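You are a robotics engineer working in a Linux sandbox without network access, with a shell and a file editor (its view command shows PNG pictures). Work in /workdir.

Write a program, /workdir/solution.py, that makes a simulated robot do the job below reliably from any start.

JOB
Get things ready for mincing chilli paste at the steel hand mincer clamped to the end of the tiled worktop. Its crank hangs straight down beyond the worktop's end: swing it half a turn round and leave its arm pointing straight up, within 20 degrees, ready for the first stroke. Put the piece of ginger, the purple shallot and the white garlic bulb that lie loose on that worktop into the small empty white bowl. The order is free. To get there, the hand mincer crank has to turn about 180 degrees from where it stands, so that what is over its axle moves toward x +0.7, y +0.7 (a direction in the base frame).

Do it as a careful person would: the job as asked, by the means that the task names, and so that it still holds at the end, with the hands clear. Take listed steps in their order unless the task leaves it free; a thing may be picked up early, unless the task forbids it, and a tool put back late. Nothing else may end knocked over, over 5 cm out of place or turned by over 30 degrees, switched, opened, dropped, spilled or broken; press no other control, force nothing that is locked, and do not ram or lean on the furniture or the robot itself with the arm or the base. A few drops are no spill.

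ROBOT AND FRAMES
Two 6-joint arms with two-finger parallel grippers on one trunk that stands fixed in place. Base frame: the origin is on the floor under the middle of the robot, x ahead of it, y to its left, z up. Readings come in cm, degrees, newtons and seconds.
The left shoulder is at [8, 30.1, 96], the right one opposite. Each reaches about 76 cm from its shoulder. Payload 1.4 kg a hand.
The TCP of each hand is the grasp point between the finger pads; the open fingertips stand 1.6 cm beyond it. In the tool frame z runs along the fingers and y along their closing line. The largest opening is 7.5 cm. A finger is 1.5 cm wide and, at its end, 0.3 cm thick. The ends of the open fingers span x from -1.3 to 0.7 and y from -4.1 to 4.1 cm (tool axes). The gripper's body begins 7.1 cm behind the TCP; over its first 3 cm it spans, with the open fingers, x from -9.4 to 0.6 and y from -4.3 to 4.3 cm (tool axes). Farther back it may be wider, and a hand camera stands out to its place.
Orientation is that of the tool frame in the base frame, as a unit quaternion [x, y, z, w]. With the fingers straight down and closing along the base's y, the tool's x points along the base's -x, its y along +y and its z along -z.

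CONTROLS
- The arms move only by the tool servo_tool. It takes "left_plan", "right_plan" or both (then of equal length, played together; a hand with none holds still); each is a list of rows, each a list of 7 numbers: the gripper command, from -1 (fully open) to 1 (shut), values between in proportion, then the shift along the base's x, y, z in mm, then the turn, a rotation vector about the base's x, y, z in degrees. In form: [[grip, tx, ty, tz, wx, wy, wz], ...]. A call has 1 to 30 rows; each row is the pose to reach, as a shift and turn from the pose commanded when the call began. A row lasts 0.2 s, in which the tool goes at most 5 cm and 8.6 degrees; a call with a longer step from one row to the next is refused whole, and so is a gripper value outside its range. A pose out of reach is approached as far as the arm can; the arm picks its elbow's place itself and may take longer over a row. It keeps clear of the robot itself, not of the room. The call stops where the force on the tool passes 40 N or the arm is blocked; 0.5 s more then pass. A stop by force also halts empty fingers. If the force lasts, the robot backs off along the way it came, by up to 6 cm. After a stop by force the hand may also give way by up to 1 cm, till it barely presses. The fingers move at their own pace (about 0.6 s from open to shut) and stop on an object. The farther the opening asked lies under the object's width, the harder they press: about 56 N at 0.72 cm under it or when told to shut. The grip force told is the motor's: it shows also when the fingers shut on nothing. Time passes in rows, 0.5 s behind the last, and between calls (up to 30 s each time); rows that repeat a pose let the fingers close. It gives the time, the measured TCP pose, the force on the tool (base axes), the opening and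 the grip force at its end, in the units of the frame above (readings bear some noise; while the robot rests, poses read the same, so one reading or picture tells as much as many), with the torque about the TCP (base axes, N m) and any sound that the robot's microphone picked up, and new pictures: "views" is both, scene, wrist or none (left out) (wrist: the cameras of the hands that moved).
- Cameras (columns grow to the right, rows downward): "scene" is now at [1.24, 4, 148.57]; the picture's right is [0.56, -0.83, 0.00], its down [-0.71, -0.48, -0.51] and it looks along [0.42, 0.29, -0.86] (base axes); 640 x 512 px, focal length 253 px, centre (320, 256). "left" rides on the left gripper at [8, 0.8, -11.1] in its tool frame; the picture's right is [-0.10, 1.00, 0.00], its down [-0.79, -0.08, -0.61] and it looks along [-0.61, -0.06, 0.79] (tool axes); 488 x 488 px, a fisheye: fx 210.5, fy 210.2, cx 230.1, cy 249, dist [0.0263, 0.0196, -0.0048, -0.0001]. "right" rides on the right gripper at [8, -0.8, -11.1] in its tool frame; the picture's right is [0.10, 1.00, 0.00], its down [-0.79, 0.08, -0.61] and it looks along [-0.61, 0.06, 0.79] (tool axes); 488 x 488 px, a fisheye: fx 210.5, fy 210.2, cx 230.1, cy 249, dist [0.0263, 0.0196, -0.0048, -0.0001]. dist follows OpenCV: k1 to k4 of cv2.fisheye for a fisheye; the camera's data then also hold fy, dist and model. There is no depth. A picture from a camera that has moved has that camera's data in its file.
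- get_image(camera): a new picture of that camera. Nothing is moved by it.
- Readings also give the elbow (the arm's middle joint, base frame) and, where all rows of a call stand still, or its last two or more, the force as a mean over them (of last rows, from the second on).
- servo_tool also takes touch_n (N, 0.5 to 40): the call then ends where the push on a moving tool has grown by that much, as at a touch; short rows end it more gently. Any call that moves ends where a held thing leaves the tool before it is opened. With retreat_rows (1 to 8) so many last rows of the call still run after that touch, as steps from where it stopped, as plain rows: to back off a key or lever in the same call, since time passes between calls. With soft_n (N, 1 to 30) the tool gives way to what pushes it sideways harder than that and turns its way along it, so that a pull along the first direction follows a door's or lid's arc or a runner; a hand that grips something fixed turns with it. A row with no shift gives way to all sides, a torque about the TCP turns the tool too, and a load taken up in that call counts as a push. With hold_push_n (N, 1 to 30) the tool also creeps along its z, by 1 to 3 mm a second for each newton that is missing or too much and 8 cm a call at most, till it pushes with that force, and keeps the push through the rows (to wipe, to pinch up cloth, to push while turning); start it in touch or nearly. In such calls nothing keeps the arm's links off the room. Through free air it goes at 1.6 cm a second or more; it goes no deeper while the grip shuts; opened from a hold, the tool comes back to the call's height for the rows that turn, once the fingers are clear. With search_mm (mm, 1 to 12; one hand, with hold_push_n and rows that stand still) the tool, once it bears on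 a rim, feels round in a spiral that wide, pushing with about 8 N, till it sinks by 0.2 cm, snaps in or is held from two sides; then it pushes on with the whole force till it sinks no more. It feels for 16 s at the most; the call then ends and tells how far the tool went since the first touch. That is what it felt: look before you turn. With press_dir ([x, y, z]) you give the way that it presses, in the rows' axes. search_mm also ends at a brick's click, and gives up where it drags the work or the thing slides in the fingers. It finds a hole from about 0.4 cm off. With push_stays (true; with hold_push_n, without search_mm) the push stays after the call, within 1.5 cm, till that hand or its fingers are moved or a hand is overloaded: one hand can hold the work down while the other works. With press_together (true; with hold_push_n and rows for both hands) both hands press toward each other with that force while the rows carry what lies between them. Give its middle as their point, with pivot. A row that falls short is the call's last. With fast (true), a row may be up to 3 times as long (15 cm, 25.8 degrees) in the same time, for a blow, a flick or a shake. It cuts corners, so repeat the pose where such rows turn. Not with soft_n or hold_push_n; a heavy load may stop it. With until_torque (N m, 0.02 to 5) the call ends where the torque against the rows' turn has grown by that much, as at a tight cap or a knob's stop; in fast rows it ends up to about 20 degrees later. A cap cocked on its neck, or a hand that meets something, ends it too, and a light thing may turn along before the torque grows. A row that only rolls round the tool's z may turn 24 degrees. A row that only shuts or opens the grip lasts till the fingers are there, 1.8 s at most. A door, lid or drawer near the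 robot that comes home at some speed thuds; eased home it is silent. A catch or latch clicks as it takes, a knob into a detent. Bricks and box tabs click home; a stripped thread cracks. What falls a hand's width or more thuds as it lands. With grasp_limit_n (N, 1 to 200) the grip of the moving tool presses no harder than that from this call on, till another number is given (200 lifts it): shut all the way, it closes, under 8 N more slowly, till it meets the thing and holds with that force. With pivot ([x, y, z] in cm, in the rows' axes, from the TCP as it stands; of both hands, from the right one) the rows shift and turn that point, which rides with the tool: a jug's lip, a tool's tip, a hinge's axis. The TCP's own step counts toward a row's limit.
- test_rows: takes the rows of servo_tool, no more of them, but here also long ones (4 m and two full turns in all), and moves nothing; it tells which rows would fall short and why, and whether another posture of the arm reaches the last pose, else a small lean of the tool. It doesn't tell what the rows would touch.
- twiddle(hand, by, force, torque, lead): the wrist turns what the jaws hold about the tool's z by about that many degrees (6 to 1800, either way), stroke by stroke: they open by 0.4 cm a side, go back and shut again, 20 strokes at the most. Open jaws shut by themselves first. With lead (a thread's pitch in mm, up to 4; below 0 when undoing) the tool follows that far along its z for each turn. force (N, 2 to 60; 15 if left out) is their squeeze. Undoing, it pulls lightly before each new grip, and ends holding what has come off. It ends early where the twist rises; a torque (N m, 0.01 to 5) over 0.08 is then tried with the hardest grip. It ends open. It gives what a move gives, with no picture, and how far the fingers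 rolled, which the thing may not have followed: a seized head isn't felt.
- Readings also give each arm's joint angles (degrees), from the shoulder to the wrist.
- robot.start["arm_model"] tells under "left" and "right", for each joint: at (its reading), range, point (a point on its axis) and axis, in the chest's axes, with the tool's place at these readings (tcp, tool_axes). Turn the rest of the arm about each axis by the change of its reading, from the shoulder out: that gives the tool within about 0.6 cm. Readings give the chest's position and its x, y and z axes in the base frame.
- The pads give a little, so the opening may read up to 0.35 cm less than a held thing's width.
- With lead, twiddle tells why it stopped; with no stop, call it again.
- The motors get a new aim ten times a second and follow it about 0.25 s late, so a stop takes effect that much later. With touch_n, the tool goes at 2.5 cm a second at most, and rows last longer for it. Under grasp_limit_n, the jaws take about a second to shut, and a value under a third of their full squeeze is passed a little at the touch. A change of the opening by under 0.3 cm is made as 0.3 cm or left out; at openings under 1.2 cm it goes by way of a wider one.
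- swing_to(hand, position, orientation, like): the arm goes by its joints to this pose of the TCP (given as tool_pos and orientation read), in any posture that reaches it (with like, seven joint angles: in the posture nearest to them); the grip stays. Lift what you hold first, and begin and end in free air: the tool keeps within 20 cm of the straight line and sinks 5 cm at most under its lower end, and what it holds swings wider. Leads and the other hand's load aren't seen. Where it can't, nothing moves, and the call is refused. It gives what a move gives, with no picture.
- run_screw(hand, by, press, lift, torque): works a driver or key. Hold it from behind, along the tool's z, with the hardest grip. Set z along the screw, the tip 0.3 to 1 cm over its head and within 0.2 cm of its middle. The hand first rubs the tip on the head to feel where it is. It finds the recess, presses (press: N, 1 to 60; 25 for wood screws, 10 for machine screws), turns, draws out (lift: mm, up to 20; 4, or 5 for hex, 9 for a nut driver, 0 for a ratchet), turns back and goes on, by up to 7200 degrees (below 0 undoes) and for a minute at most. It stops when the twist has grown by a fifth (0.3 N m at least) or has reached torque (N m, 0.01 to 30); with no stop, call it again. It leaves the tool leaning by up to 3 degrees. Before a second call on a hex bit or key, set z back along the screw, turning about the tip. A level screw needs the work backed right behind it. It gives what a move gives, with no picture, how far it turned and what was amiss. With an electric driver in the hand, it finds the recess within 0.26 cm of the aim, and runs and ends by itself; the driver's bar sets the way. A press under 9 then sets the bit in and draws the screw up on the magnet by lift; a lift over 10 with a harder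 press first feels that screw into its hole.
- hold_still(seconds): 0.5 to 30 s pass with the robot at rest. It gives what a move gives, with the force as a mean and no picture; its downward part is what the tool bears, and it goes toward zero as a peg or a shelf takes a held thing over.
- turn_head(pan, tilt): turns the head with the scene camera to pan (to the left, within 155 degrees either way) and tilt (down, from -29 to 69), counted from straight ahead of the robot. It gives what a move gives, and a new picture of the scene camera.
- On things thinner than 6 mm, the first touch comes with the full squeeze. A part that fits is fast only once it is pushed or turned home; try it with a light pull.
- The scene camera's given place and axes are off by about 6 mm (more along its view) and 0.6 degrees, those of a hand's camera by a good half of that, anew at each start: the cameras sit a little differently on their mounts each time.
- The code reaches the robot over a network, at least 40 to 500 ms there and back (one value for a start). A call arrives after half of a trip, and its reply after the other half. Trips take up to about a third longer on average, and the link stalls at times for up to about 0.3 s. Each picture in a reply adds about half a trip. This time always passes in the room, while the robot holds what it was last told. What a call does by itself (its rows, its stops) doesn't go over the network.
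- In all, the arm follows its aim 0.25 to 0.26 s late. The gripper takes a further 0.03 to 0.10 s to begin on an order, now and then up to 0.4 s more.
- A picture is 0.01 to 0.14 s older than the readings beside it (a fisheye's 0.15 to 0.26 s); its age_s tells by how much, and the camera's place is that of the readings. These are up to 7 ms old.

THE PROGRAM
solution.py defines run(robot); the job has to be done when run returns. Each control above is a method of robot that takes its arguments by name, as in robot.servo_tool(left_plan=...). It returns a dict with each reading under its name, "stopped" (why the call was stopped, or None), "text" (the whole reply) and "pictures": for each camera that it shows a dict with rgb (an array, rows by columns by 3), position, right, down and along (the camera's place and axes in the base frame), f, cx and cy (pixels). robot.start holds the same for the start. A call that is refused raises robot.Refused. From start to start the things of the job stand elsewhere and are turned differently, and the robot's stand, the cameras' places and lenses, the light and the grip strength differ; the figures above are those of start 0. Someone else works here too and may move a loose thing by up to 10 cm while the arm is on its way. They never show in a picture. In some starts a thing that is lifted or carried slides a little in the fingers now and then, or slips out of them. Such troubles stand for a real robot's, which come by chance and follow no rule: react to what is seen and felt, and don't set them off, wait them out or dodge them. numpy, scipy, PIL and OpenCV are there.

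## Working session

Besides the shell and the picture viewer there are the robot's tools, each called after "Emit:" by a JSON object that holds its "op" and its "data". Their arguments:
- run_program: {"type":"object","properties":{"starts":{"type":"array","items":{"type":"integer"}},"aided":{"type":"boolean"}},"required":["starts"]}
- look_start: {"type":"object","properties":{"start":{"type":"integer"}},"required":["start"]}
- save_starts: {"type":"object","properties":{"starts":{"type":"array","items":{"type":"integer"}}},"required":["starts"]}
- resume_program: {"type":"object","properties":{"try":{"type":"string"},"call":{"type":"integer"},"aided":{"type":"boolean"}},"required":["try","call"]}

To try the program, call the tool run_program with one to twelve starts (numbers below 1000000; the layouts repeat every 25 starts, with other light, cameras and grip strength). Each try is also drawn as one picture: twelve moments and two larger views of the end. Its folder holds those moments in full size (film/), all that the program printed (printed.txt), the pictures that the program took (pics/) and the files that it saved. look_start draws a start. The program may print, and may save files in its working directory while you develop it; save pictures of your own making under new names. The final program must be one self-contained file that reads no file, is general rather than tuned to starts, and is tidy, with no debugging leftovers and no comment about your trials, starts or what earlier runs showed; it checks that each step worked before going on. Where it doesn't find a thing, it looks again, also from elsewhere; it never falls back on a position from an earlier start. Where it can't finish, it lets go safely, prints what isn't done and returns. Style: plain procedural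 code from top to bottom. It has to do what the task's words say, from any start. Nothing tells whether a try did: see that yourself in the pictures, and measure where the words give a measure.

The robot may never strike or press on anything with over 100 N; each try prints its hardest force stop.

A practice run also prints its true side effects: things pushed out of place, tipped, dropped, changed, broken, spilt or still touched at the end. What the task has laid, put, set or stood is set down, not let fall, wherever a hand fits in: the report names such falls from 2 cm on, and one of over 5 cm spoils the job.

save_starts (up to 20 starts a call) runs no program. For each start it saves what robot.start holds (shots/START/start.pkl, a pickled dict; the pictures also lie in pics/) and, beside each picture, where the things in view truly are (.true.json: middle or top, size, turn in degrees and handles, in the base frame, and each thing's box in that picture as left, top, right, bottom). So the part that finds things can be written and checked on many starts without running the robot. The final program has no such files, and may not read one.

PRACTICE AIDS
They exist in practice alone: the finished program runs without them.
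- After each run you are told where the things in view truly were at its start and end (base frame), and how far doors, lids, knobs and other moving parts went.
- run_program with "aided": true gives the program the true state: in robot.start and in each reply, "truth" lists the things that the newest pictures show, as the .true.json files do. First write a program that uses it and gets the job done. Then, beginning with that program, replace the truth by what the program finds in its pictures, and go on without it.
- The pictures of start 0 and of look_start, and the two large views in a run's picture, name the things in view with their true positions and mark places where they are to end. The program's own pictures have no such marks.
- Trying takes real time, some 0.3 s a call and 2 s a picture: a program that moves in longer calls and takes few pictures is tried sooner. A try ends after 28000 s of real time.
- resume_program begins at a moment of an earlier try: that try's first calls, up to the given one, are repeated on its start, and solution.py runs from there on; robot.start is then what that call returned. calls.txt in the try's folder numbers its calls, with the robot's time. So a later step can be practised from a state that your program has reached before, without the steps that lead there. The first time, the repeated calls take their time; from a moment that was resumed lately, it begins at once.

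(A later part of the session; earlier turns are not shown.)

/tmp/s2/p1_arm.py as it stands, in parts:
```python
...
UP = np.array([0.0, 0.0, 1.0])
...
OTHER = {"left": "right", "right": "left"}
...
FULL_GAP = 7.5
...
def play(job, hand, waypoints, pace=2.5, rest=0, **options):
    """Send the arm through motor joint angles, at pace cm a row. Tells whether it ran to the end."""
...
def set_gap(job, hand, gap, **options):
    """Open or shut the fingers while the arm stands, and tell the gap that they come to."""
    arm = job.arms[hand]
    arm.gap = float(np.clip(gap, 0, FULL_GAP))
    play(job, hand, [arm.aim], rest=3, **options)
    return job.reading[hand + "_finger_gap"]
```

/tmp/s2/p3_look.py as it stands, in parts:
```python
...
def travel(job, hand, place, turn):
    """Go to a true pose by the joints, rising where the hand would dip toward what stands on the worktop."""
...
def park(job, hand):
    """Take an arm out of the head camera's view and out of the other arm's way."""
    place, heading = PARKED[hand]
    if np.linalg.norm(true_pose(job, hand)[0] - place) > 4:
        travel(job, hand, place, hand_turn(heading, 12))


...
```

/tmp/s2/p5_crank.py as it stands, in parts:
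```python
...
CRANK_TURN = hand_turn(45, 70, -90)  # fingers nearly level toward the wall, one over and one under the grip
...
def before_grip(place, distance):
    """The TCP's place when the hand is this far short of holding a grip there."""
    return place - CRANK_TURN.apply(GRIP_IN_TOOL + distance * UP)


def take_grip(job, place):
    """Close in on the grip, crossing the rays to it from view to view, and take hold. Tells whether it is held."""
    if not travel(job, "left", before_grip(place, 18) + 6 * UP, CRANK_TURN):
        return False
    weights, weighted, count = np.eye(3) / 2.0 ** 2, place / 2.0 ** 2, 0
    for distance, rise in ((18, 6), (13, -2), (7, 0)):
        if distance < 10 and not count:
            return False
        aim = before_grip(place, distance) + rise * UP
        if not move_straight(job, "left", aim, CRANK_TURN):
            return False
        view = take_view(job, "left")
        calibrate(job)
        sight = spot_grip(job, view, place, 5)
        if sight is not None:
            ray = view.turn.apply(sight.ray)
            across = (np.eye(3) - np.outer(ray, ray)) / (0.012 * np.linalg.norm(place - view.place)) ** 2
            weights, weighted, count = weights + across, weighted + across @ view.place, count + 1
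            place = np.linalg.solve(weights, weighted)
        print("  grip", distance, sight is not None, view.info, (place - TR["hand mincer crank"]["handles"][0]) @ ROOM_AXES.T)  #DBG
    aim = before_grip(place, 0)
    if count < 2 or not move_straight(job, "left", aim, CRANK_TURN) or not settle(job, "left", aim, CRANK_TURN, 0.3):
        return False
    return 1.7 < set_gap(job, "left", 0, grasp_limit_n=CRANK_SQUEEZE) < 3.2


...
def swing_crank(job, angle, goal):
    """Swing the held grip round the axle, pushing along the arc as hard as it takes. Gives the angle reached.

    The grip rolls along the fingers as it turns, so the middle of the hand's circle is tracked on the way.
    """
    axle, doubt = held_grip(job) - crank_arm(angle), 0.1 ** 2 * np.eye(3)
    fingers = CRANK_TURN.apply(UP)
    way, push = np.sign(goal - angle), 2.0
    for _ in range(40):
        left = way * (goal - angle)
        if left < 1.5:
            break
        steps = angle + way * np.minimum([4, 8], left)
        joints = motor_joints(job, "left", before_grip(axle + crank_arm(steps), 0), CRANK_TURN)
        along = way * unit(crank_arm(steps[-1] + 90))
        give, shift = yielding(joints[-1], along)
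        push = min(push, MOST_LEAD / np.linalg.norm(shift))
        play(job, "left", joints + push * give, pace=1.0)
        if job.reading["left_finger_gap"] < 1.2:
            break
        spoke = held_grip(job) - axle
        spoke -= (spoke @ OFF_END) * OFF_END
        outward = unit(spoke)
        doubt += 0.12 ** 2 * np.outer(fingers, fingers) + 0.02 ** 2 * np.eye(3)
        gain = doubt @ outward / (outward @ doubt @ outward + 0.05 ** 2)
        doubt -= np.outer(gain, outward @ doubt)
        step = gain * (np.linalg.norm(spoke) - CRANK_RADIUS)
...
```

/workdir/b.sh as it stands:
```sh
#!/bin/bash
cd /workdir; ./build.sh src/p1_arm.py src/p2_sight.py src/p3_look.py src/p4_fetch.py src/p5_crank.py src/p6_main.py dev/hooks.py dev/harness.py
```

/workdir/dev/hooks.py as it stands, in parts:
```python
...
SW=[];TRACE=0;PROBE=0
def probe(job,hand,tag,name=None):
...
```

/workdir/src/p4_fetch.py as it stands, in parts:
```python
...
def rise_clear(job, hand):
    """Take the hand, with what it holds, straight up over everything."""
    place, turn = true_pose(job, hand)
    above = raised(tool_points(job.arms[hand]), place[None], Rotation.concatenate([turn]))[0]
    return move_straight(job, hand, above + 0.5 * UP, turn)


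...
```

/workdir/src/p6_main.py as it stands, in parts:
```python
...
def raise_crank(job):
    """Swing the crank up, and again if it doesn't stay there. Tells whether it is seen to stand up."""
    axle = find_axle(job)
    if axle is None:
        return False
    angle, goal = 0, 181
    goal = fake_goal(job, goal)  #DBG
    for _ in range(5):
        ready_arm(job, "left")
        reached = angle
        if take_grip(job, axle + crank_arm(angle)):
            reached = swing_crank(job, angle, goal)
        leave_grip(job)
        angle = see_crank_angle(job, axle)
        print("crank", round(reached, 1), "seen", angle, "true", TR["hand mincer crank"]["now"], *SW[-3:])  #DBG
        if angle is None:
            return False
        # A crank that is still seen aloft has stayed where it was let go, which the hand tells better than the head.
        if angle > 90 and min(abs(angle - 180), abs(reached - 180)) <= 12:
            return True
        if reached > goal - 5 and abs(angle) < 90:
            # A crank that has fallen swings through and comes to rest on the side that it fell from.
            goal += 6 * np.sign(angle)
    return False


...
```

View /workdir/runs/048_start2062/film/10_274s.png

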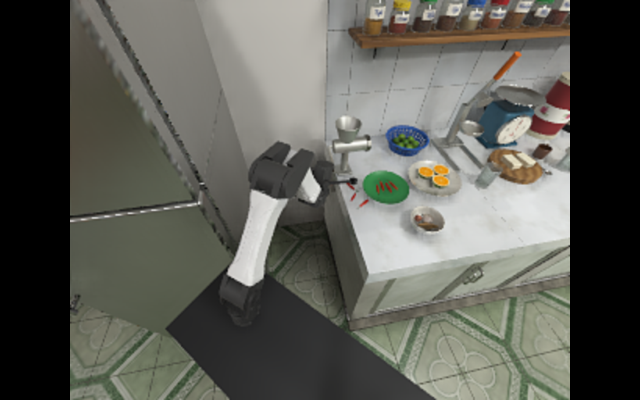

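```bash
cd /workdir; cat src/p4_fetch.py
```

```text
# ---------------------------------------------------------------- into the bowl

OPENING = {"ginger": 6.8, "garlic": FULL_GAP, "shallot": 6.2}
TIP_CLEARANCE = {"ginger": 0.45, "garlic": 0.8, "shallot": 0.5}  # fingertips over the worktop in a grasp
SQUEEZE = 20  # N
SHOVE_GAP, SHOVE_LENGTH = 1.4, 9.0  # the opening and the stroke with which an ill-placed thing is pushed clear
WORST_COST = 60  # a plan that costs more is out of reach or touches something
# Points between the hand's camera and the TCP, which must stay free for it to see what is taken.
SIGHT_LINE = np.array([[6.0, 0.0, -7.5], [4.0, 0.0, -4.5], [2.5, 0.0, -2.5]])
# The bowl's inside: heights over the worktop at these distances from its axis.
BOWL_INSIDE = [0.0, 2.0, 3.0, 4.0, 4.8, 5.3, 5.6], [0.8, 0.9, 1.3, 2.2, 3.5, 4.7, 5.6]


def distance_to(job, name, points):
    """For each set of points, the least distance to a thing that stands on the worktop."""
    thing, kind = job.things[name], KINDS[name]
    away = (points - thing.place)[..., :2]
    if kind.length:
        away -= np.clip(away @ thing.axis[:2], -kind.length / 2, kind.length / 2)[..., None] * thing.axis[:2]
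    return np.maximum(np.linalg.norm(away, axis=-1) - kind.radius, points[..., 2] - WORKTOP - kind.height).min(-1)


def clearance(job, points, but):
    """For each set of points, the least distance to all that stands on the worktop but one thing."""
    room = np.full(points.shape[:-2], 10.0)
    if job.clutter is not None:
        corner, distances = job.clutter
        column, row = np.moveaxis(np.clip((points[..., :2] - corner) / 0.5, 0, len(distances) - 1).astype(int), -1, 0)
        room = np.maximum(distances[row, column], points[..., 2] - WORKTOP - 3).min(-1)
    return np.min([room] + [distance_to(job, name, points) for name in job.things if name != but], 0)


def raised(points, places, turns):
    """These poses, straight up at the height where all of the points pass over the bowl."""
    return places + np.maximum(SAFE_LEVEL - carried(points, places, turns)[..., 2].min(1), 0)[:, None] * UP


def posture_cost(job, hand, places, turns, points):
    """What speaks against coming straight down to each pose: joints near their limits, the camera near the worktop."""
    margin = np.minimum(joint_margin(motor_joints(job, hand, places, turns)),
                        joint_margin(motor_joints(job, hand, raised(points, places, turns), turns)))
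    camera = carried(hand_parts(0)[3], places, turns)[..., 2].min(1) - WORKTOP
    return (np.maximum(10 - margin, 0) / 8) ** 2 + np.maximum(4 - camera, 0) ** 2 + 100 * (margin < 0)


def grasp_places(job, name, turns):
    """The TCP's places for taking a thing as deep as the worktop allows, and where along the fingers it then lies."""
    axes = turns.as_matrix()
    across = -0.35 + 0.6 * np.maximum(-axes[:, 2, 0], 0)
    places = job.things[name].place - across[:, None] * axes[:, :, 0]
    tips = box_points([-0.6, 0.65], np.array([-1, 1]) * (OPENING[name] / 2 + 0.2), 1.6)
    depth = np.maximum(WORKTOP + TIP_CLEARANCE[name] - carried(tips, places, turns)[..., 2].min(1), 0) / -axes[:, 2, 2]
    return places - depth[:, None] * axes[:, :, 2], depth


def plan_grasp(job, hand, name, rather=None):
    """The best way for a hand to take a thing, staying with an orientation that it would rather keep."""
    axis = job.things[name].axis
    along = 0 if axis is None else np.degrees(np.arctan2(axis[1], axis[0]))
    headings = np.arange(0, 360, 12) if axis is None else np.add.outer([0, 180], np.arange(-24, 25, 6)).ravel()
    heading, lean, side = box_points(along + headings, [-24, -16, -8, 0, 8, 16, 24, 31, 38], np.arange(-15, 16, 5)).T
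    turns = hand_turn(heading, lean, 0, side)
    if rather is not None:
        turns = Rotation.concatenate([turns, rather])
    axes = turns.as_matrix()
    places, depth = grasp_places(job, name, turns)
    points = np.vstack([*hand_parts(OPENING[name]), SIGHT_LINE])
    hand_points = carried(points, places, turns)
    room = clearance(job, hand_points, name)
    cost = posture_cost(job, hand, places, turns, points) + 1.5 * np.maximum(2 - room, 0) ** 2
    cost += 30 * (room < 0.2) + 100 * ((room < -0.3) | (distance_to(job, "bowl", hand_points) < 0.7))
    cost += (axes[:, 2, 0] / 0.5) ** 2 + (axes[:, 2, 1] / 0.2) ** 2 + (np.maximum(depth - 0.7, 0) / 0.35) ** 2
    if axis is not None:
        cost += (axes[:, :, 1] @ axis / 0.2) ** 2
    if rather is not None:
        cost += (turns * rather.inv()).magnitude() * 2
    for failed in job.arms[hand].failed[name]:
        cost += 2 * ((turns * failed.inv()).magnitude() < 0.5)
    best = cost.argmin()
    return SimpleNamespace(cost=cost[best], place=places[best], turn=turns[best], room=room[best], depth=depth[best],
                           above=raised(points, places, turns)[best])


def held_shape(job, name, place, turn):
    """A thing's middle, its axis and points on it in the frame of a tool that has shut on it."""
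    thing = job.things[name]
    middle = turn.inv().apply(thing.place - place) * [1, 0, 1]
    axis = None if thing.axis is None else unit(turn.inv().apply(thing.axis) * [1, 0.5, 1])
    return SimpleNamespace(name=name, middle=middle, axis=axis, points=thing_points(name, middle, axis))


def bowl_floor(job, points, margin):
    """The height of the bowl and of what lies in it under these points, or within a margin of them."""
    bowl = job.things["bowl"].place * [1, 1, 0]
    out = np.linalg.norm((points - bowl)[..., :2], axis=-1)
    floor = WORKTOP + np.interp(out + margin, *BOWL_INSIDE) * (out < 7.5 + margin)
    for content in job.in_bowl.values():
        for middle, radius in content.balls:
            cap = radius ** 2 - np.sum((points - bowl - middle)[..., :2] ** 2, -1)
            floor = np.where(cap > 0, np.maximum(floor, middle[2] + np.sqrt(np.abs(cap))), floor)
    return floor


def plan_release(job, hand, load, gap, rather=None):
    """The pose in which a hand sets its load down lowest in the bowl and can open and draw back there."""
    bowl = job.things["bowl"].place
    toward = bowl - ARM_BASE[hand]
    heading, lean, roll = box_points(np.degrees(np.arctan2(toward[1], toward[0])) + np.array([-30, 0, 30]),
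                                     np.arange(0, 64, 7), np.arange(-130, 131, 20)).T
    turns = hand_turn(heading, lean, roll + heading - heading.mean())
    if rather is not None:
        turns = Rotation.concatenate([turns, rather])
    fingers = np.vstack(hand_parts(gap + 1.0))
    places = bowl - 2.5 * UP - turns.apply(load.middle)
    cost = posture_cost(job, hand, places, turns, np.vstack([fingers, load.points]))
    cost += (1 + turns.as_matrix()[:, 2, 2]) + (turns.as_matrix()[:, 2, 1] / 0.6) ** 2
    if load.axis is not None:
        cost += (turns.apply(load.axis)[:, 2] / 0.3) ** 2
    if rather is not None:
        cost += 2 * np.sqrt((turns * rather.inv()).magnitude())
    fit = np.argsort(cost)[:60]
    rings = [0.7] if load.axis is not None else [1.2, 1.8, 2.4, 3.0]
    spots = [[0, 0, 0]] + [[far * np.cos(at), far * np.sin(at), 0] for far in rings for at in np.arange(12) * np.pi / 6]
    each = np.repeat(fit, len(spots))
    places, turns, cost = places[each] + np.tile(spots, (len(fit), 1)), turns[each], cost[each]
    hand_points = carried(np.vstack([fingers, fingers - 3 * UP]), places, turns)
    load_points = carried(load.points, places, turns)
    rest = (bowl_floor(job, load_points, 0) - load_points[..., 2]).max(1) - 0.2
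    rise = np.maximum((bowl_floor(job, hand_points, 0.6) - hand_points[..., 2]).max(1), rest) + 0.2
    places = places + rise[:, None] * UP
    above = raised(np.vstack([fingers, load.points]), places, turns)
    room = clearance(job, hand_points + rise[:, None, None] * UP, "bowl")
    margin = np.minimum(*[joint_margin(motor_joints(job, hand, at, turns)) for at in (places, above)])
    cost += rise + 1.7 * rest + 2 * np.maximum(rise - rest - 1.6, 0) ** 2 + np.maximum(1.5 - room, 0) ** 2
    cost += 30 * (room < 0.2) + np.maximum(3 - margin, 0) + 100 * (margin < 0)
    cost += 100 * fake_barred(job, hand)  #DBG
    best = cost.argmin()
    return SimpleNamespace(cost=cost[best], place=places[best], turn=turns[best], above=above[best],
                           fall=(rise - rest)[best])


def choose_hand(job, name):
    """The hand that can best see a thing, take it and set it into the bowl, or None where neither can."""
    costs = {}
    for hand, arm in job.arms.items():
        grasp = plan_grasp(job, hand, name)
        release = plan_release(job, hand, held_shape(job, name, grasp.place, grasp.turn), 2 * KINDS[name].radius)
        if max(grasp.cost, release.cost) < WORST_COST:
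            unseen = {name, "bowl"} - arm.has_seen
            costs[hand] = grasp.cost + release.cost + 2 * len(arm.failed[name]) + 15 * len(unseen)
        print("  plan", name, hand, "%.1f %.1f room %.1f depth %.2f fall %.1f" % (grasp.cost, release.cost, grasp.room, grasp.depth, release.fall), joints_for(hand, grasp.place, grasp.turn).round(), joints_for(hand, release.place, release.turn).round())  #DBG
    return min(costs, key=costs.get, default=None)


def rise_clear(job, hand):
    """Take the hand, with what it holds, straight up over everything."""
    place, turn = true_pose(job, hand)
    above = raised(tool_points(job.arms[hand]), place[None], Rotation.concatenate([turn]))[0]
    return move_straight(job, hand, above + 0.5 * UP, turn)


def close_in(job, hand, name):
    """Bring the open fingers round a thing, looking on the way. Tells whether they got there."""
    job.arms[hand].gap = OPENING[name]
    grasp = plan_grasp(job, hand, name)
    for _ in range(4):
        if grasp.cost > WORST_COST or not travel(job, hand, grasp.above, grasp.turn) or name not in look(job, hand)[1]:
            return False
        before, grasp = grasp, plan_grasp(job, hand, name, grasp.turn)
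        if np.linalg.norm(grasp.place - before.place) < 2 and (grasp.turn * before.turn.inv()).magnitude() < 0.3:
            break
    if grasp.cost > WORST_COST:
        return False
    place, turn, turns = grasp.place, grasp.turn, Rotation.concatenate([grasp.turn])
    if not travel(job, hand, grasp.above, turn):
        return False
    for height in (KINDS[name].height, 0):
        if not move_straight(job, hand, place + height * UP, turn) or not (height or settle(job, hand, place, turn)):
            return False
        if name not in look(job, hand)[1]:
            return height == 0 and not is_gone(job.views[-1], name, job.things[name].place)
        before, place = place, grasp_places(job, name, turns)[0][0]
        print("  near", name, height, "shift", place - before, "off", true_pose(job, hand)[0] - place, "landmark", job.marks[job.things[name].mark].place - job.things[name].place)  #DBG
        room = clearance(job, carried(tool_points(job.arms[hand]), place[None], turns), name)[0]
        if np.linalg.norm(place - before) > 2 or room < min(grasp.room - 0.5, 0.2):
            return False
    return settle(job, hand, place, turn, within=0.3)


def shut_on(job, hand, name):
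    """Shut the fingers on a thing, and again a little higher where a fingertip catches on the worktop's edge."""
    for _ in range(3):
        place, turn = true_pose(job, hand)
        if set_gap(job, hand, 0, grasp_limit_n=SQUEEZE) < 2 * KINDS[name].radius + 1.3:
            job.arms[hand].load = held_shape(job, name, place, turn)
            return
        print("  CAUGHT", name)  #DBG
        set_gap(job, hand, OPENING[name])
        settle(job, hand, place + 0.4 * UP, turn)


def holds(job, hand):
    """Whether a load is between the fingers."""
    load = job.arms[hand].load
    if load is None or "left the tool" in job.reading["text"]:
        return False
    return job.reading[hand + "_finger_gap"] > KINDS[load.name].radius and job.reading[hand + "_grasp_force"] > 3


def see_bowl(job, hand, release):
    """Make sure of the bowl's place before going down into it, looking from ever farther off."""
    back = release.turn.apply([-3.0, 0, -3.0])
    for view_from in (release.above + back, release.above + 2 * back + 3 * UP, release.above + 10 * UP - [8, 0, 0]):
        if not travel(job, hand, view_from, release.turn) or not holds(job, hand):
            return False
        if "bowl" in look(job, hand)[1]:
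            return True
    return False


def let_go(job, hand):
    """Open just enough to leave the load where it is, and draw back from it."""
    arm = job.arms[hand]
    set_gap(job, hand, job.reading[hand + "_finger_gap"] + 1.1)
    probe(job, hand, "open", "ginger")  #DBG
    arm.load = None
    place, turn = true_pose(job, hand)
    # The joints' friction lets the hand follow sideways before it follows upward, so it is eased up first.
    for back in (0, 3):
        move_straight(job, hand, place + 1.3 * UP - back * turn.apply(UP), turn, pace=1.0)
    probe(job, hand, "back", "ginger")  #DBG
    rise_clear(job, hand)


def note_in_bowl(job, name, middle, axis, seen):
    """Keep where a thing lies in the bowl, as balls placed from the bowl's axis, and whether it was seen there."""
    kind = KINDS[name]
    middle = middle - job.things["bowl"].place * [1, 1, 0]
    balls = [(middle, 0.85 * kind.radius)]
    if axis is not None:
        balls += [(middle + at * kind.length * axis, size * kind.radius)
                  for at, size in ((-0.55, 0.55), (-0.28, 0.72), (0.28, 0.72), (0.55, 0.55))]
    job.in_bowl[name] = SimpleNamespace(balls=balls, seen=seen)
    job.things.pop(name, None)


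def check_bowl(job, hand, release):
    """Look from over the bowl at where its contents have come to lie."""
    job.arms[hand].gap = FULL_GAP
    travel(job, hand, release.above + release.turn.apply([-3.0, 0, -3.0]), release.turn)
    view = look(job, hand)[0]
    for name in list(job.in_bowl):
        sight = spot_in_bowl(job, view, name)
        print("    bowl", name, view.score, view.info, None if sight is None else (sight.place - job.things["bowl"].place))  #DBG
        if sight is not None:
            note_in_bowl(job, name, sight.place, sight.axis, seen=True)


def set_into_bowl(job, hand):
    """Carry the load over the bowl, lower it in and let go. Tells whether it was let go there."""
    load, gap = job.arms[hand].load, job.reading[hand + "_finger_gap"]
    release = plan_release(job, hand, load, gap)
    for _ in range(4):
        if release.cost > WORST_COST or not see_bowl(job, hand, release):
            return False
        before, release = release, plan_release(job, hand, load, gap, release.turn)
        if np.linalg.norm(release.place - before.place) < 4 and (release.turn * before.turn.inv()).magnitude() < 0.4:
            break
    print("  release %.1f fall %.1f" % (release.cost, release.fall), release.place + release.turn.apply(load.middle) - job.things["bowl"].place)  #DBG
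    if release.cost > WORST_COST or not travel(job, hand, release.above, release.turn):
        return False
    if move_straight(job, hand, release.place, release.turn, pace=1.0):
        probe(job, hand, "first")  #DBG
        settle(job, hand, release.place, release.turn, within=0.35, most=1.0)
    if not holds(job, hand) or np.linalg.norm(true_pose(job, hand)[0] - release.place) > 1.8:
        return False
    probe(job, hand, "down")  #DBG
    let_go(job, hand)
    middle = release.place + release.turn.apply(load.middle) - release.fall * UP
    note_in_bowl(job, load.name, middle, None if load.axis is None else release.turn.apply(load.axis), seen=False)
    check_bowl(job, hand, release)
    probe(job, hand, "after", load.name)  #DBG
    return True


def carry_back(job, hand, place, turn):
    """Lower the load again to where it was taken from."""
    rise_clear(job, hand)
    travel(job, hand, raised(tool_points(job.arms[hand]), place[None], Rotation.concatenate([turn]))[0], turn)
    move_straight(job, hand, place, turn, pace=1.0)


def fetch(job, name):
    """Take a thing from the worktop and set it into the bowl. Tells whether every step went well."""
    hand = choose_hand(job, name)
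    if hand is None:
        job.misses[name] += 1
        return False
    park(job, OTHER[hand])
    fake_move(job, name)  #DBG
    arrived = close_in(job, hand, name)
    job.misses[name] = 0 if arrived else job.misses[name] + 1
    place, turn = true_pose(job, hand)
    if arrived:
        shut_on(job, hand, name)
    if holds(job, hand):
        del job.things[name]
        rise_clear(job, hand)
        probe(job, hand, "lifted")  #DBG
        fake_slip(job, hand)  #DBG
        if holds(job, hand) and set_into_bowl(job, hand):
            return True
    job.arms[hand].failed[name].append(turn)
    if holds(job, hand):
        carry_back(job, hand, place, turn)
    let_go(job, hand)
    return False


def track_cost(job, name, ways):
    """What speaks against sliding a thing along each way: other things, the worktop's edges, a place out of reach."""
    track = job.things[name].place + np.multiply.outer([0, 2, SHOVE_LENGTH - 1.5], ways)
    room_now, room_soon, room_then = clearance(job, track[..., None, :], name)
    astray = np.linalg.norm(track - WITHIN_REACH[0], axis=2)
    to_edges = np.array([-TO_WALL, OFF_END]).T
    outermost = (np.array([mark.place for mark in job.marks]) @ to_edges).max(0)
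    barred = (room_soon < np.minimum(room_now - 0.2, 2.5)) | (astray[-1] > np.maximum(astray[0], 14))
    barred |= (track[-1] @ to_edges > outermost + 0.5).any(1)
    return 2 * np.maximum(7 - room_then, 0) + 0.5 * astray[-1] + 100 * barred


def plan_shove(job, hand, name):
    """The best way for a hand to push a thing into the open with its fingertips."""
    thing, points = job.things[name], np.vstack(hand_parts(SHOVE_GAP))
    toward = thing.place - ARM_BASE[hand]
    postures = box_points(np.arange(0, 56, 9), np.arange(-105, 106, 35), np.arange(-30, 31, 15))
    bearings = np.arange(24) * np.pi / 12
    turns = hand_turn(np.degrees(np.arctan2(toward[1], toward[0])), *np.repeat(postures, len(bearings), 0).T)
    ways = np.tile(np.c_[np.cos(bearings), np.sin(bearings), 0 * bearings], (len(postures), 1))
    behind = ((thing.place - thing_points(name, thing.place, thing.axis)) @ ways.T).max(0) + 1.8
    places = thing.place - behind[:, None] * ways - turns.apply(1.2 * UP)
    places += (WORKTOP + 0.6 - carried(points, places, turns)[..., 2].min(1))[:, None] * UP
    ends = places + SHOVE_LENGTH * ways
    # On the way the fingertips follow in the thing's track, which may lead under the bowl's rim.
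    checks = (points, places, None), (points[points[:, 2] < -1], (places + ends) / 2, name), (points, ends, name)
    room = np.min([clearance(job, carried(part, at, turns), but) for part, at, but in checks], 0)
    cost = posture_cost(job, hand, places, turns, points) + posture_cost(job, hand, ends, turns, points)
    cost += track_cost(job, name, ways) + 2 * np.maximum(1.5 - room, 0) ** 2 + 100 * (room < 0)
    cost += 2 * np.sum(turns.apply([0, 1, 0]) * ways, 1) ** 2 + (places[:, 2] - WORKTOP - 2) ** 2
    best = cost.argmin()
    return SimpleNamespace(hand=hand, cost=cost[best], place=places[best], turn=turns[best], end=ends[best],
                           above=raised(points, places, turns)[best])


def shove(job, name):
    """Push a thing that no hand can fetch toward the open middle, unless it or the bowl is moved meanwhile."""
    job.misses[name] = 0
    push = min((plan_shove(job, hand, name) for hand in job.arms), key=lambda plan: plan.cost)
    print("STOP shove", name, push.hand, "%.1f" % push.cost, "at", job.things[name].place - job.things["bowl"].place, job.things[name].axis, "way", push.end - push.place)  #DBG
    if push.cost > WORST_COST:
        return
    hand, before = push.hand, np.array([thing.place for thing in job.things.values()])
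    park(job, OTHER[hand])
    job.arms[hand].gap = FULL_GAP
    if not travel(job, hand, push.above, push.turn):
        return
    look(job, hand)
    if np.abs([thing.place for thing in job.things.values()] - before).max() > 2.5:
        print("STOP shove: moved")  #DBG
        return
    set_gap(job, hand, SHOVE_GAP)
    if move_straight(job, hand, push.place, push.turn) and settle(job, hand, push.place, push.turn, within=0.3):
        move_straight(job, hand, push.end, push.turn, pace=0.6)
    probe(job, hand, "shoved", name)  #DBG
    let_go(job, hand)
```

```bash
cd /workdir; cat src/p3_look.py; cat dev/hooks.py
```

```text
# ---------------------------------------------------------------- looking round

SAFE_LEVEL = WORKTOP + 7.6  # over the bowl's rim
PARKED = {"left": ([31.0, 37.5, 99.0], 15), "right": ([29.0, -35.0, 99.0], 0)}  # place and heading
WITHIN_REACH = np.array([50.0, 5.0, WORKTOP]), 36  # middle and radius of what is searched on the worktop
HEAD_AIMS = [(10, 54), (-5, 58), (22, 50)]
# Reach, height over the worktop, lean and roll of the hand for the views that calibrate an arm.
SURVEY_POSES = [(48, 16, 12, 85), (40, 18, 25, 0), (50, 15, 35, -85)]


def tool_points(arm, gap=None):
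    """Points on a hand and on what it holds, in the tool frame."""
    parts = hand_parts(arm.gap if gap is None else gap)
    return np.vstack(parts if arm.load is None else [*parts, arm.load.points])


def carried(points, places, turns):
    """Points of the tool frame in the room, for each of many poses."""
    return places[:, None] + points @ turns.as_matrix().transpose(0, 2, 1)


def travel(job, hand, place, turn):
    """Go to a true pose by the joints, rising where the hand would dip toward what stands on the worktop."""
    arm = job.arms[hand]
    places, turns = offset_pose(hand, np.linspace(arm.aim, motor_joints(job, hand, place, turn), 17), arm.offsets)
    rise = np.maximum(SAFE_LEVEL - carried(tool_points(arm), places, turns)[..., 2].min(1), 0)
    arrived = play(job, hand, motor_joints(job, hand, places + rise[:, None] * UP, turns), pace=2.8)
    return arrived and np.linalg.norm(true_pose(job, hand)[0] - places[-1] - rise[-1] * UP) < 3


def park(job, hand):
    """Take an arm out of the head camera's view and out of the other arm's way."""
    place, heading = PARKED[hand]
    if np.linalg.norm(true_pose(job, hand)[0] - place) > 4:
        travel(job, hand, place, hand_turn(heading, 12))


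def take_view(job, camera):
    """A new picture of a camera, worked up."""
    if camera in job.arms:
        play(job, camera, [job.arms[camera].aim])
    return make_view(job, camera, job.robot.get_image(camera=camera)["pictures"][camera])


def head_view(job, pan, tilt):
    """Turn the head and work its picture up."""
    job.reading = job.robot.turn_head(pan=pan, tilt=tilt)
    return make_view(job, "scene", job.reading["pictures"]["scene"])


def through_bowl(job, view, ray, margin=0.2):
    """Whether a ray goes into the bowl's opening, made wider by a margin."""
    if "bowl" not in job.things:
        return False
    bowl = job.things["bowl"].place
    return np.linalg.norm(meet_plane(view, ray, bowl) - bowl) < KINDS["bowl"].radius + margin


def is_gone(view, name, place):
    """Whether the bare worktop shows where a thing has been."""
    colour = view.colour - ground_colour(view, place, 14)
    return np.nan_to_num(bare(sample(view, colour, grid_around(place, 0.6 * KINDS[name].radius, 0.2)))).mean() > 0.55


def follow_things(job, view, still_within=1.5):
    """Find again in a view what stands on the worktop, where it was or moved. Gives the names of what was seen."""
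    sights = {}
    for name, thing in job.things.items():
        place = np.r_[job.marks[thing.mark].place[:2], WORKTOP + KINDS[name].level]
        sight = spot(view, name, place, 13 if name == "bowl" else 6 if np.isinf(still_within) else 3)
        if sight is None and np.isfinite(still_within) and is_gone(view, name, place):
            sight = spot(view, name, place, 14)
        if sight is not None and (name not in LOOSE or not through_bowl(job, view, sight.ray)):
            sights[name] = sight
    # What all sights miss by is put down to the arm's errors, not to the things being moved.
    misses = [sight_miss(job, view, name, sight) for name, sight in sights.items()]
    shared = min(*misses, 2.0) if len(misses) > 1 else 0
    for name, sight in sights.items():
        note_sight(job, view, name, sight, still_within + shared)
    job.arms[view.camera].has_seen.update(sights)
    return list(sights)


def refit(job, view):
    """Calibrate with a new view, and take the places of the things in it from that view."""
    calibrate(job)
    for name, thing in job.things.items():
        if thing.mark in view.sights:
            thing.place = meet_plane(view, view.sights[thing.mark].ray, np.array([0, 0, WORKTOP + KINDS[name].level]))


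def look(job, hand):
    """Look at the worktop with a hand's camera. Gives the view and the names of what was seen."""
    view = take_view(job, hand)
    seen = follow_things(job, view)
    refit(job, view)
    return view, seen


def spot_anywhere(job, view, name):
    """Search a view for a thing anywhere within reach on the worktop."""
    middle, reach = WITHIN_REACH
    sight = spot(view, name, middle + KINDS[name].level * UP, reach)
    return None if sight is None or (name in LOOSE and through_bowl(job, view, sight.ray)) else sight


def spot_in_bowl(job, view, name):
    """Search a view for a thing inside the bowl."""
    bowl = job.things["bowl"].place
    sight = spot(view, name, np.r_[bowl[:2], WORKTOP + 1.5 + KINDS[name].level], 4.5, lambda points: 1, bowl)
    return sight if sight is not None and through_bowl(job, view, sight.ray, -0.4) else None


def map_clutter(job, view):
    """Note how far each place of the worktop is from whatever else lies on it."""
    middle, reach = WITHIN_REACH
    points = grid_around(middle + UP, reach + 12, 0.5)
    colour = sample(view, against_ground(view, middle, reach), points)
    plain = cv2.morphologyEx((bare(colour) == 1).astype(np.uint8), cv2.MORPH_OPEN, np.ones((3, 3), np.uint8))
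    if not plain.any():
        return
    top = np.zeros_like(plain)
    outlines = cv2.findContours(plain, cv2.RETR_EXTERNAL, cv2.CHAIN_APPROX_SIMPLE)[0]
    cv2.fillConvexPoly(top, cv2.convexHull(max(outlines, key=cv2.contourArea)), 1)
    clutter = (cv2.erode(top, np.ones((5, 5), np.uint8)) > 0) & (np.linalg.norm(colour[..., :2], axis=2) > 0.08)
    for name, thing in job.things.items():
        if name in LOOSE or name == "bowl":
            kind = KINDS[name]
            shown = meet_plane(view, view.turn.inv().apply(thing.place - view.place), middle + UP)
            for centre in (thing.place, shown):
                clutter &= np.linalg.norm((points - centre)[..., :2], axis=2) > kind.radius + kind.length / 2 + 1.8
    job.clutter = points[0, 0, :2], 0.5 * cv2.distanceTransform((~clutter).astype(np.uint8), cv2.DIST_L2, 3)


def survey_views(job, hand, middle):
    """Three views of the worktop from well above it, with the hand in quite different postures."""
    base = ARM_BASE[hand]
    toward = unit((middle - base)[:2])
    heading = np.degrees(np.arctan2(toward[1], toward[0]))
    set_gap(job, hand, FULL_GAP)
    views = []
    for reach, height, lean, roll in SURVEY_POSES:
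        place = np.r_[base[:2] + reach * toward, WORKTOP + height]
        travel(job, hand, place, hand_turn(heading, lean, roll * np.sign(base[1])))
        views.append(take_view(job, hand))
    return views


def ready_arm(job, hand):
    """Clear the way for an arm, and calibrate it at its first use."""
    park(job, OTHER[hand])
    if job.arms[hand].calibrated:
        return
    places = [thing.place for name, thing in job.things.items() if name != "plate"]
    views = survey_views(job, hand, np.mean(places, 0) if places else WITHIN_REACH[0])
    for still_within in (np.inf, 1.5):
        calibrate(job)
        for view in views:
            view.sights = {}
            follow_things(job, view, still_within)
    calibrate(job)
    for thing in job.things.values():
        thing.place = job.marks[thing.mark].place
    job.arms[hand].calibrated = True



TN={'bowl':'sauce bowl','plate':'plastic dish'}
SW=[];TRACE=0;PROBE=0
def probe(job,hand,tag,name=None):
    if not PROBE: return True
    job.robot.get_image(camera=hand);load=job.arms[hand].load;name=name or load.name
    if name not in TR or 'sauce bowl' not in TR: return True
    p,R=true_pose(job,hand);T=np.array(TR[name]['centre']);B=np.array(TR['sauce bowl']['centre'])
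    shift=np.r_[(job.things['bowl'].place-B)[:2],0]
    if tag=='lifted': print('  lifted',name,'gap',job.reading[hand+'_finger_gap'],'in tool',R.inv().apply(T+shift-p),'believed',load.middle,'shift',shift)
    else: print('  ',tag,name,'from bowl',np.r_[(T-B)[:2],T[2]-WORKTOP],'B',B,TR['sauce bowl']['yaw'],'tcp',p-job.things['bowl'].place,'z',R.apply(UP),'y',R.apply([0,1,0]))
    return True

FAKE_ON='b'
DONE=set()
def rng(job):
    if not hasattr(job,'rng'): job.rng=np.random.default_rng(int(abs(sum(job.robot.start['left_tool_pos'])*100)))
    return job.rng
def ghost(job,name):
    r=rng(job);t=job.things[name]
    for _ in range(200):
        a=r.uniform(0,6.28);p=t.place+r.uniform(3,10)*np.array([np.cos(a),np.sin(a),0])
        ok=all(np.linalg.norm((p-o.place)[:2])>KINDS[n].radius+KINDS[name].radius+2 for n,o in job.things.items() if n!=name)
        if ok and 36<p[0]<(64 if name=='bowl' else 58) and -10<p[1]<22: break
    print('STOP-FAKE move',name,(p-t.place).round(1))
    job.marks.append(SimpleNamespace(first=p,place=p));t.mark=len(job.marks)-1;t.place=p
    if t.axis is not None: t.axis=Rotation.from_rotvec(r.uniform(-1,1)*UP).apply(t.axis)
def fake_move(job,name):
    if 'm' in FAKE_ON and ('m',name) not in DONE:
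        DONE.add(('m',name));ghost(job,name)
def fake_slip(job,hand):
    name=job.arms[hand].load.name;r=rng(job)
    if ('s',name) in DONE: return
    DONE.add(('s',name))
    if 'n' in FAKE_ON and name=='ginger':
        B=job.things['bowl'].place;load=job.arms[hand].load
        for _ in range(300):
            a=r.uniform(1.2,5.1);d=r.uniform(7.3,8.6);T=B+d*np.array([np.cos(a),np.sin(a),0])
            tw=T-ARM_BASE[hand];R=hand_turn(np.degrees(np.arctan2(tw[1],tw[0])),r.uniform(10,40),r.uniform(-90,90))
            q=T-R.apply(load.middle);q=raised(tool_points(job.arms[hand]),q[None],Rotation.concatenate([R]))[0]-1.2*UP
            if joint_margin(motor_joints(job,hand,q,R))>6 and clearance(job,(T*[1,1,0]+(WORKTOP+1)*UP)[None,None],'bowl')[0]>4 and (load.axis is None or abs(R.apply(load.axis)[2])<0.25): break
        travel(job,hand,q,R);move_straight(job,hand,q,R);print('STOP-FAKE near',name,round(np.degrees(a)),round(d,1))
        set_gap(job,hand,job.reading[hand+'_finger_gap']+0.8);set_gap(job,hand,0)
    elif 's' in FAKE_ON and r.random()<0.6:
        p,R=true_pose(job,hand);f=r.uniform(0,1);q=p+f*(job.things['bowl'].place-p)*[1,1,0]
        while joint_margin(motor_joints(job,hand,q,R))<2 and f>0.02: f*=0.85;q=p+f*(job.things['bowl'].place-p)*[1,1,0]
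        travel(job,hand,q,R);print('STOP-FAKE slip',name,round(f,2),'from bowl',np.linalg.norm((q-job.things['bowl'].place)[:2]).round(1))
        set_gap(job,hand,job.reading[hand+'_finger_gap']+0.8);set_gap(job,hand,0)
    elif 'm' in FAKE_ON: ghost(job,'bowl')
def fake_goal(job,goal):
    return goal+rng(job).choice([-16,14]) if 'g' in FAKE_ON else goal

def fake_stop(job,hand):
    if 'x' in FAKE_ON and rng(job).random()<0.25:
        before=np.array(job.reading[hand+'_tool_pos']);lead=tool_pose(hand,job.arms[hand].aim)[0]-before;t=job.reading['clock']
        stay_put(job,hand);r=LOG[-1]['r']
        print('  stay',len(LOG)-1,hand,'lead',lead,'went',np.array(r[hand+'_tool_pos'])-before,'gap',job.reading[hand+'_finger_gap'],r[hand+'_finger_gap'],'F',job.reading[hand+'_grasp_force'],r[hand+'_grasp_force'],'t %.1f'%(r['clock']-t))

def fake_barred(job,hand):
    return 'b' in FAKE_ON and hand=='left'
```

```bash
cd /workdir; grep -n "tips\|finger_gap" src/p2_sight.py; python3 - <<'P'
import re
p='src/p4_fetch.py';s=open(p).read()
s=s.replace('''    """Open just enough to leave the load where it is, and draw back from it."""''','''    """Open just enough to leave the load where it is, and draw back from it. The next move opens the hand fully."""''')
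s=s.replace('''    probe(job, hand, "back", "ginger")  #DBG
    rise_clear(job, hand)
''','''    probe(job, hand, "back", "ginger")  #DBG
    rise_clear(job, hand)
    arm.gap = FULL_GAP
''')
s=s.replace('''    """Look from over the bowl at where its contents have come to lie."""
    job.arms[hand].gap = FULL_GAP
''','''    """Look from over the bowl at where its contents have come to lie."""
''')
s=s.replace('''    park(job, OTHER[hand])
    job.arms[hand].gap = FULL_GAP
    if not travel(job, hand, push.above''','''    park(job, OTHER[hand])
    if not travel(job, hand, push.above''')
open(p,'w').write(s)
p='src/p5_crank.py';s=open(p).read()
s=s.replace('''    if not travel(job, "left", before_grip(place, 18) + 6 * UP, CRANK_TURN):
        return False
''','''    if set_gap(job, "left", FULL_GAP) < 7 or not travel(job, "left", before_grip(place, 18) + 6 * UP, CRANK_TURN):
        return False
''')
s=s.replace('''    for _ in range(40):
        left''','''    for _ in range(60):
        left''')
s=s.replace('''        play(job, "left", joints + push * give, pace=1.0)
''','''        if not play(job, "left", joints + push * give, pace=1.0):
            push = 4.0  # a stop has taken the push away, and it is built up again by degrees
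''')
s=s.replace('''*SW[-3:])''','''*SW)''')
open(p,'w').write(s)
p='src/p6_main.py';s=open(p).read()
s=s.replace('''*SW[-3:])''','''*SW)''')
open(p,'w').write(s)
P
./b.sh; diff -r src dev/src_final_c
```

```text
114:    parts = list(hand_parts(job.reading[hand + "_finger_gap"])[:3])
148:        if job.reading[camera + "_finger_gap"] > FULL_GAP - 0.05:
150:            arm.tips = find_fingertips(arm, picture)
161:def find_fingertips(arm, lens):
400:        tips = job.arms[camera].tips if camera in job.arms else []
404:                           [np.array(column) for column in zip(*sights)], np.array(tips)))
411:        for (camera, views, from_room, weights, sights, tips), errors in zip(groups, guess[:cut].reshape(-1, 12)):
418:            if len(tips):
420:                seen = Rotation.from_rotvec(errors[:3], degrees=True).apply(tips[:, 1])
421:                due = unit(arm.mount_turn.inv().apply(tips[:, 0] - arm.mount) - errors[3:6])
1535 solution.py
diff -r src/p4_fetch.py dev/src_final_c/p4_fetch.py
8c8
< SHOVE_GAP, SHOVE_LENGTH = 1.4, 9.0  # the opening and the stroke with which an ill-placed thing is pushed clear
---
> SHOVE_GAP, SHOVE_LENGTH = 1.4, 9.0  # the opening and the stroke with which a hemmed-in thing is pushed clear
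138d137
<     cost += 100 * fake_barred(job, hand)  #DBG
145c144
<     """The hand that can best see a thing, take it and set it into the bowl, or None where neither can."""
---
>     """The hand that can best see a thing, take it and set it into the bowl."""
150,152c149,150
<         if max(grasp.cost, release.cost) < WORST_COST:
<             unseen = {name, "bowl"} - arm.has_seen
<             costs[hand] = grasp.cost + release.cost + 2 * len(arm.failed[name]) + 15 * len(unseen)
---
>         costs[hand] = grasp.cost + release.cost + 2 * len(arm.failed[name]) + 15 * len({name, "bowl"} - arm.has_seen)
>         print("  has seen", hand, sorted(arm.has_seen))  #DBG
154c152
<     return min(costs, key=costs.get, default=None)
---
>     return min(costs, key=costs.get)
224c222
<     """Open just enough to leave the load where it is, and draw back from it. The next move opens the hand fully."""
---
>     """Open just enough to leave the load where it is, and draw back from it."""
235d232
<     arm.gap = FULL_GAP
251a249
>     job.arms[hand].gap = FULL_GAP
298,300d295
<     if hand is None:
<         job.misses[name] += 1
<         return False
358c353
<     """Push a thing that no hand can fetch toward the open middle, unless it or the bowl is moved meanwhile."""
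---
>     """Push a thing that the fingers can't get round out of its place, unless it or the bowl is moved meanwhile."""
365a361
>     job.arms[hand].gap = FULL_GAP
diff -r src/p5_crank.py dev/src_final_c/p5_crank.py
69c69
<     if set_gap(job, "left", FULL_GAP) < 7 or not travel(job, "left", before_grip(place, 18) + 6 * UP, CRANK_TURN):
---
>     if not travel(job, "left", before_grip(place, 18) + 6 * UP, CRANK_TURN):
115c115
<     for _ in range(60):
---
>     for _ in range(40):
124,125c124
<         if not play(job, "left", joints + push * give, pace=1.0):
<             push = 4.0  # a stop has taken the push away, and it is built up again by degrees
---
>         play(job, "left", joints + push * give, pace=1.0)
diff -r src/p6_main.py dev/src_final_c/p6_main.py
69,71c69,70
<     for _ in range(16):
<         left_out = {name: job.misses[name] + sum(len(arm.failed[name]) for arm in job.arms.values())
<                     for name in LOOSE if name in job.things}
---
>     for _ in range(12):
>         left_out = [name for name in LOOSE if name in job.things]
75c74
<         for name in sorted(left_out, key=left_out.get):
---
>         for name in sorted(left_out, key=lambda name: sum(len(arm.failed[name]) for arm in job.arms.values())):
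99c98
<         print("crank", round(reached, 1), "seen", angle, "true", TR["hand mincer crank"]["now"], *SW)  #DBG
---
>         print("crank", round(reached, 1), "seen", angle, "true", TR["hand mincer crank"]["now"], *SW[-3:])  #DBG
```

Emit:
{"op": "run_program", "data": {"starts": [2062,70012,2012,2064], "aided": true}}

```text
start 2062: the program ran to its end; ended at 309 s after 176 calls; force stops 0; side effects: none; picture: runs/049_start2062/film.png
truly, at the start (base frame, cm): hand mincer crank middle [69.0, 49.8, 79.6], turned to 0.0 degrees (shut 0.0, open 360.0); ginger middle [56.3, 13.6, 75.2], turned 91.0 degrees; sauce bowl middle [66.5, 1.1, 76.7], turned -123.0 degrees; shallot middle [47.3, 7.2, 75.4], turned 137.0 degrees; garlic middle [56.9, -6.6, 75.8], turned -155.0 degrees; chilli middle [64.2, 30.3, 74.4], turned 6.0 degrees; chilli middle [63.8, 24.9, 74.5], turned 165.0 degrees
truly, at the end (base frame, cm): hand mincer crank middle [69.0, 49.8, 97.3], turned to 180.0 degrees (shut 0.0, open 360.0); ginger middle [66.2, -0.9, 79.0], turned -82.0 degrees; sauce bowl middle [66.6, 1.0, 76.7], turned -123.0 degrees; shallot middle [63.8, 1.5, 76.6], turned 91.0 degrees; garlic middle [69.1, 1.3, 77.3], turned 50.0 degrees; chilli middle [64.2, 30.3, 74.4], turned 6.0 degrees; chilli middle [63.8, 24.9, 74.5], turned 165.0 degrees
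truly, parts that move: hand mincer crank turns from 0 (shut) to 360 (open) degrees: 0 at the start, 0 to 180 on the way, 180 at the end; dry goods cupboard left door turns from 0 (shut) to 105 (open) degrees: 0 at the start, 0 to 0 on the way, 0 at the end
FETCH FAILED ginger
FETCH FAILED ginger
STOP shove ginger left 2.9 at [-10.36  12.52  -4.25] [0.01 1.   0.  ] way [-4.5  -7.79  0.  ]
STOPPED 153 servo_tool stopped in row 2 (left hand): the arm was blocked (hand on something outside); the commanded pose is now the measured one

start 70012: the program ran to its end; ended at 273 s after 178 calls; force stops 0; side effects: none; picture: runs/049_start70012/film.png
truly, at the start (base frame, cm): hand mincer crank middle [69.0, 49.8, 79.6], turned to 0.0 degrees (shut 0.0, open 360.0); ginger middle [56.3, 13.6, 75.2], turned 91.0 degrees; sauce bowl middle [66.5, 1.1, 76.7], turned -123.0 degrees; shallot middle [47.3, 7.1, 75.4], turned 137.0 degrees; garlic middle [56.9, -6.6, 75.8], turned -155.0 degrees; chilli middle [63.8, 24.9, 74.5], turned 165.0 degrees; chilli middle [64.2, 30.3, 74.4], turned 6.0 degrees
truly, at the end (base frame, cm): hand mincer crank middle [69.0, 49.8, 97.3], turned to 180.2 degrees (shut 0.0, open 360.0); ginger middle [65.3, 0.0, 76.7], turned -56.0 degrees; sauce bowl middle [66.6, 1.0, 76.7], turned -124.0 degrees; shallot middle [68.4, 3.5, 76.9], turned -106.0 degrees; garlic middle [69.1, 0.5, 77.3], turned -89.0 degrees; chilli middle [64.2, 30.3, 74.4], turned 6.0 degrees; chilli middle [63.8, 24.9, 74.5], turned 165.0 degrees
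truly, parts that move: hand mincer crank turns from 0 (shut) to 360 (open) degrees: 0 at the start, 0 to 180.2 on the way, 180.2 at the end; dry goods cupboard left door turns from 0 (shut) to 105 (open) degrees: 0 at the start, 0 to 0 on the way, 0 at the end
FETCH FAILED ginger
FETCH FAILED ginger
STOP shove ginger left 2.8 at [-10.07  12.26  -4.25] [-0.  1.  0.] way [-4.5  -7.79  0.  ]
STOPPED 153 servo_tool stopped in row 2 (left hand): the arm was blocked (hand on something outside); the commanded pose is now the measured one
STOPPED 157 servo_tool stopped in row 2 (left hand): the arm was blocked (hand on something outside); the commanded pose is now the measured one

start 2012: the program ran to its end; ended at 291 s after 176 calls; force stops 0; side effects: none; picture: runs/049_start2012/film.png
truly, at the start (base frame, cm): hand mincer crank middle [69.0, 49.8, 79.6], turned to 0.0 degrees (shut 0.0, open 360.0); ginger middle [56.3, 13.6, 75.2], turned 91.0 degrees; sauce bowl middle [66.5, 1.1, 76.7], turned -123.0 degrees; shallot middle [47.3, 7.2, 75.4], turned 137.0 degrees; garlic middle [56.9, -6.6, 75.8], turned -155.0 degrees; chilli middle [63.8, 24.9, 74.5], turned 165.0 degrees; chilli middle [64.2, 30.3, 74.4], turned 6.0 degrees
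truly, at the end (base frame, cm): hand mincer crank middle [69.1, 49.8, 97.3], turned to 180.5 degrees (shut 0.0, open 360.0); ginger middle [65.6, -0.2, 79.1], turned -103.0 degrees; sauce bowl middle [66.5, 1.1, 76.7], turned -123.0 degrees; shallot middle [64.9, 3.3, 76.6], turned -94.0 degrees; garlic middle [68.5, -0.6, 77.4], turned -96.0 degrees; chilli middle [64.2, 30.3, 74.4], turned 6.0 degrees; chilli middle [63.8, 24.9, 74.5], turned 165.0 degrees
truly, parts that move: hand mincer crank turns from 0 (shut) to 360 (open) degrees: 0 at the start, 0 to 180.5 on the way, 180.5 at the end; dry goods cupboard left door turns from 0 (shut) to 105 (open) degrees: 0 at the start, 0 to 0 on the way, 0 at the end
FETCH FAILED ginger
FETCH FAILED ginger
STOP shove ginger left 2.7 at [-10.1   12.24  -4.25] [0.01 1.   0.  ] way [-4.5  -7.79  0.  ]
STOPPED 153 servo_tool stopped in row 2 (left hand): the arm was blocked (hand on something outside); the commanded pose is now the measured one

start 2064: the program ran to its end; ended at 308 s after 173 calls; force stops 0; side effects: none; picture: runs/049_start2064/film.png
truly, at the start (base frame, cm): hand mincer crank middle [69.0, 49.8, 79.6], turned to 0.0 degrees (shut 0.0, open 360.0); ginger middle [49.1, 5.5, 75.2], turned -140.0 degrees; sauce bowl middle [67.7, 0.2, 76.7], turned 123.0 degrees; shallot middle [61.6, 11.8, 75.4], turned 80.0 degrees; garlic middle [58.2, -7.4, 75.8], turned -87.0 degrees; chilli middle [63.8, 24.9, 74.5], turned 165.0 degrees; chilli middle [64.2, 30.3, 74.4], turned 6.0 degrees
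truly, at the end (base frame, cm): hand mincer crank middle [68.9, 49.7, 97.3], turned to 179.0 degrees (shut 0.0, open 360.0); ginger middle [67.3, 1.8, 76.9], turned 175.0 degrees; sauce bowl middle [67.7, 0.2, 76.7], turned 123.0 degrees; shallot middle [64.7, -0.7, 76.8], turned 63.0 degrees; garlic middle [69.4, -1.7, 77.4], turned -13.0 degrees; chilli middle [64.2, 30.3, 74.4], turned 6.0 degrees; chilli middle [63.8, 24.9, 74.5], turned 165.0 degrees
truly, parts that move: hand mincer crank turns from 0 (shut) to 360 (open) degrees: 0 at the start, 0 to 179 on the way, 179 at the end
FETCH FAILED shallot
FETCH FAILED shallot
STOP shove shallot left 4.2 at [-6.05 11.45 -4.15] None way [-6.36 -6.36  0.  ]
```

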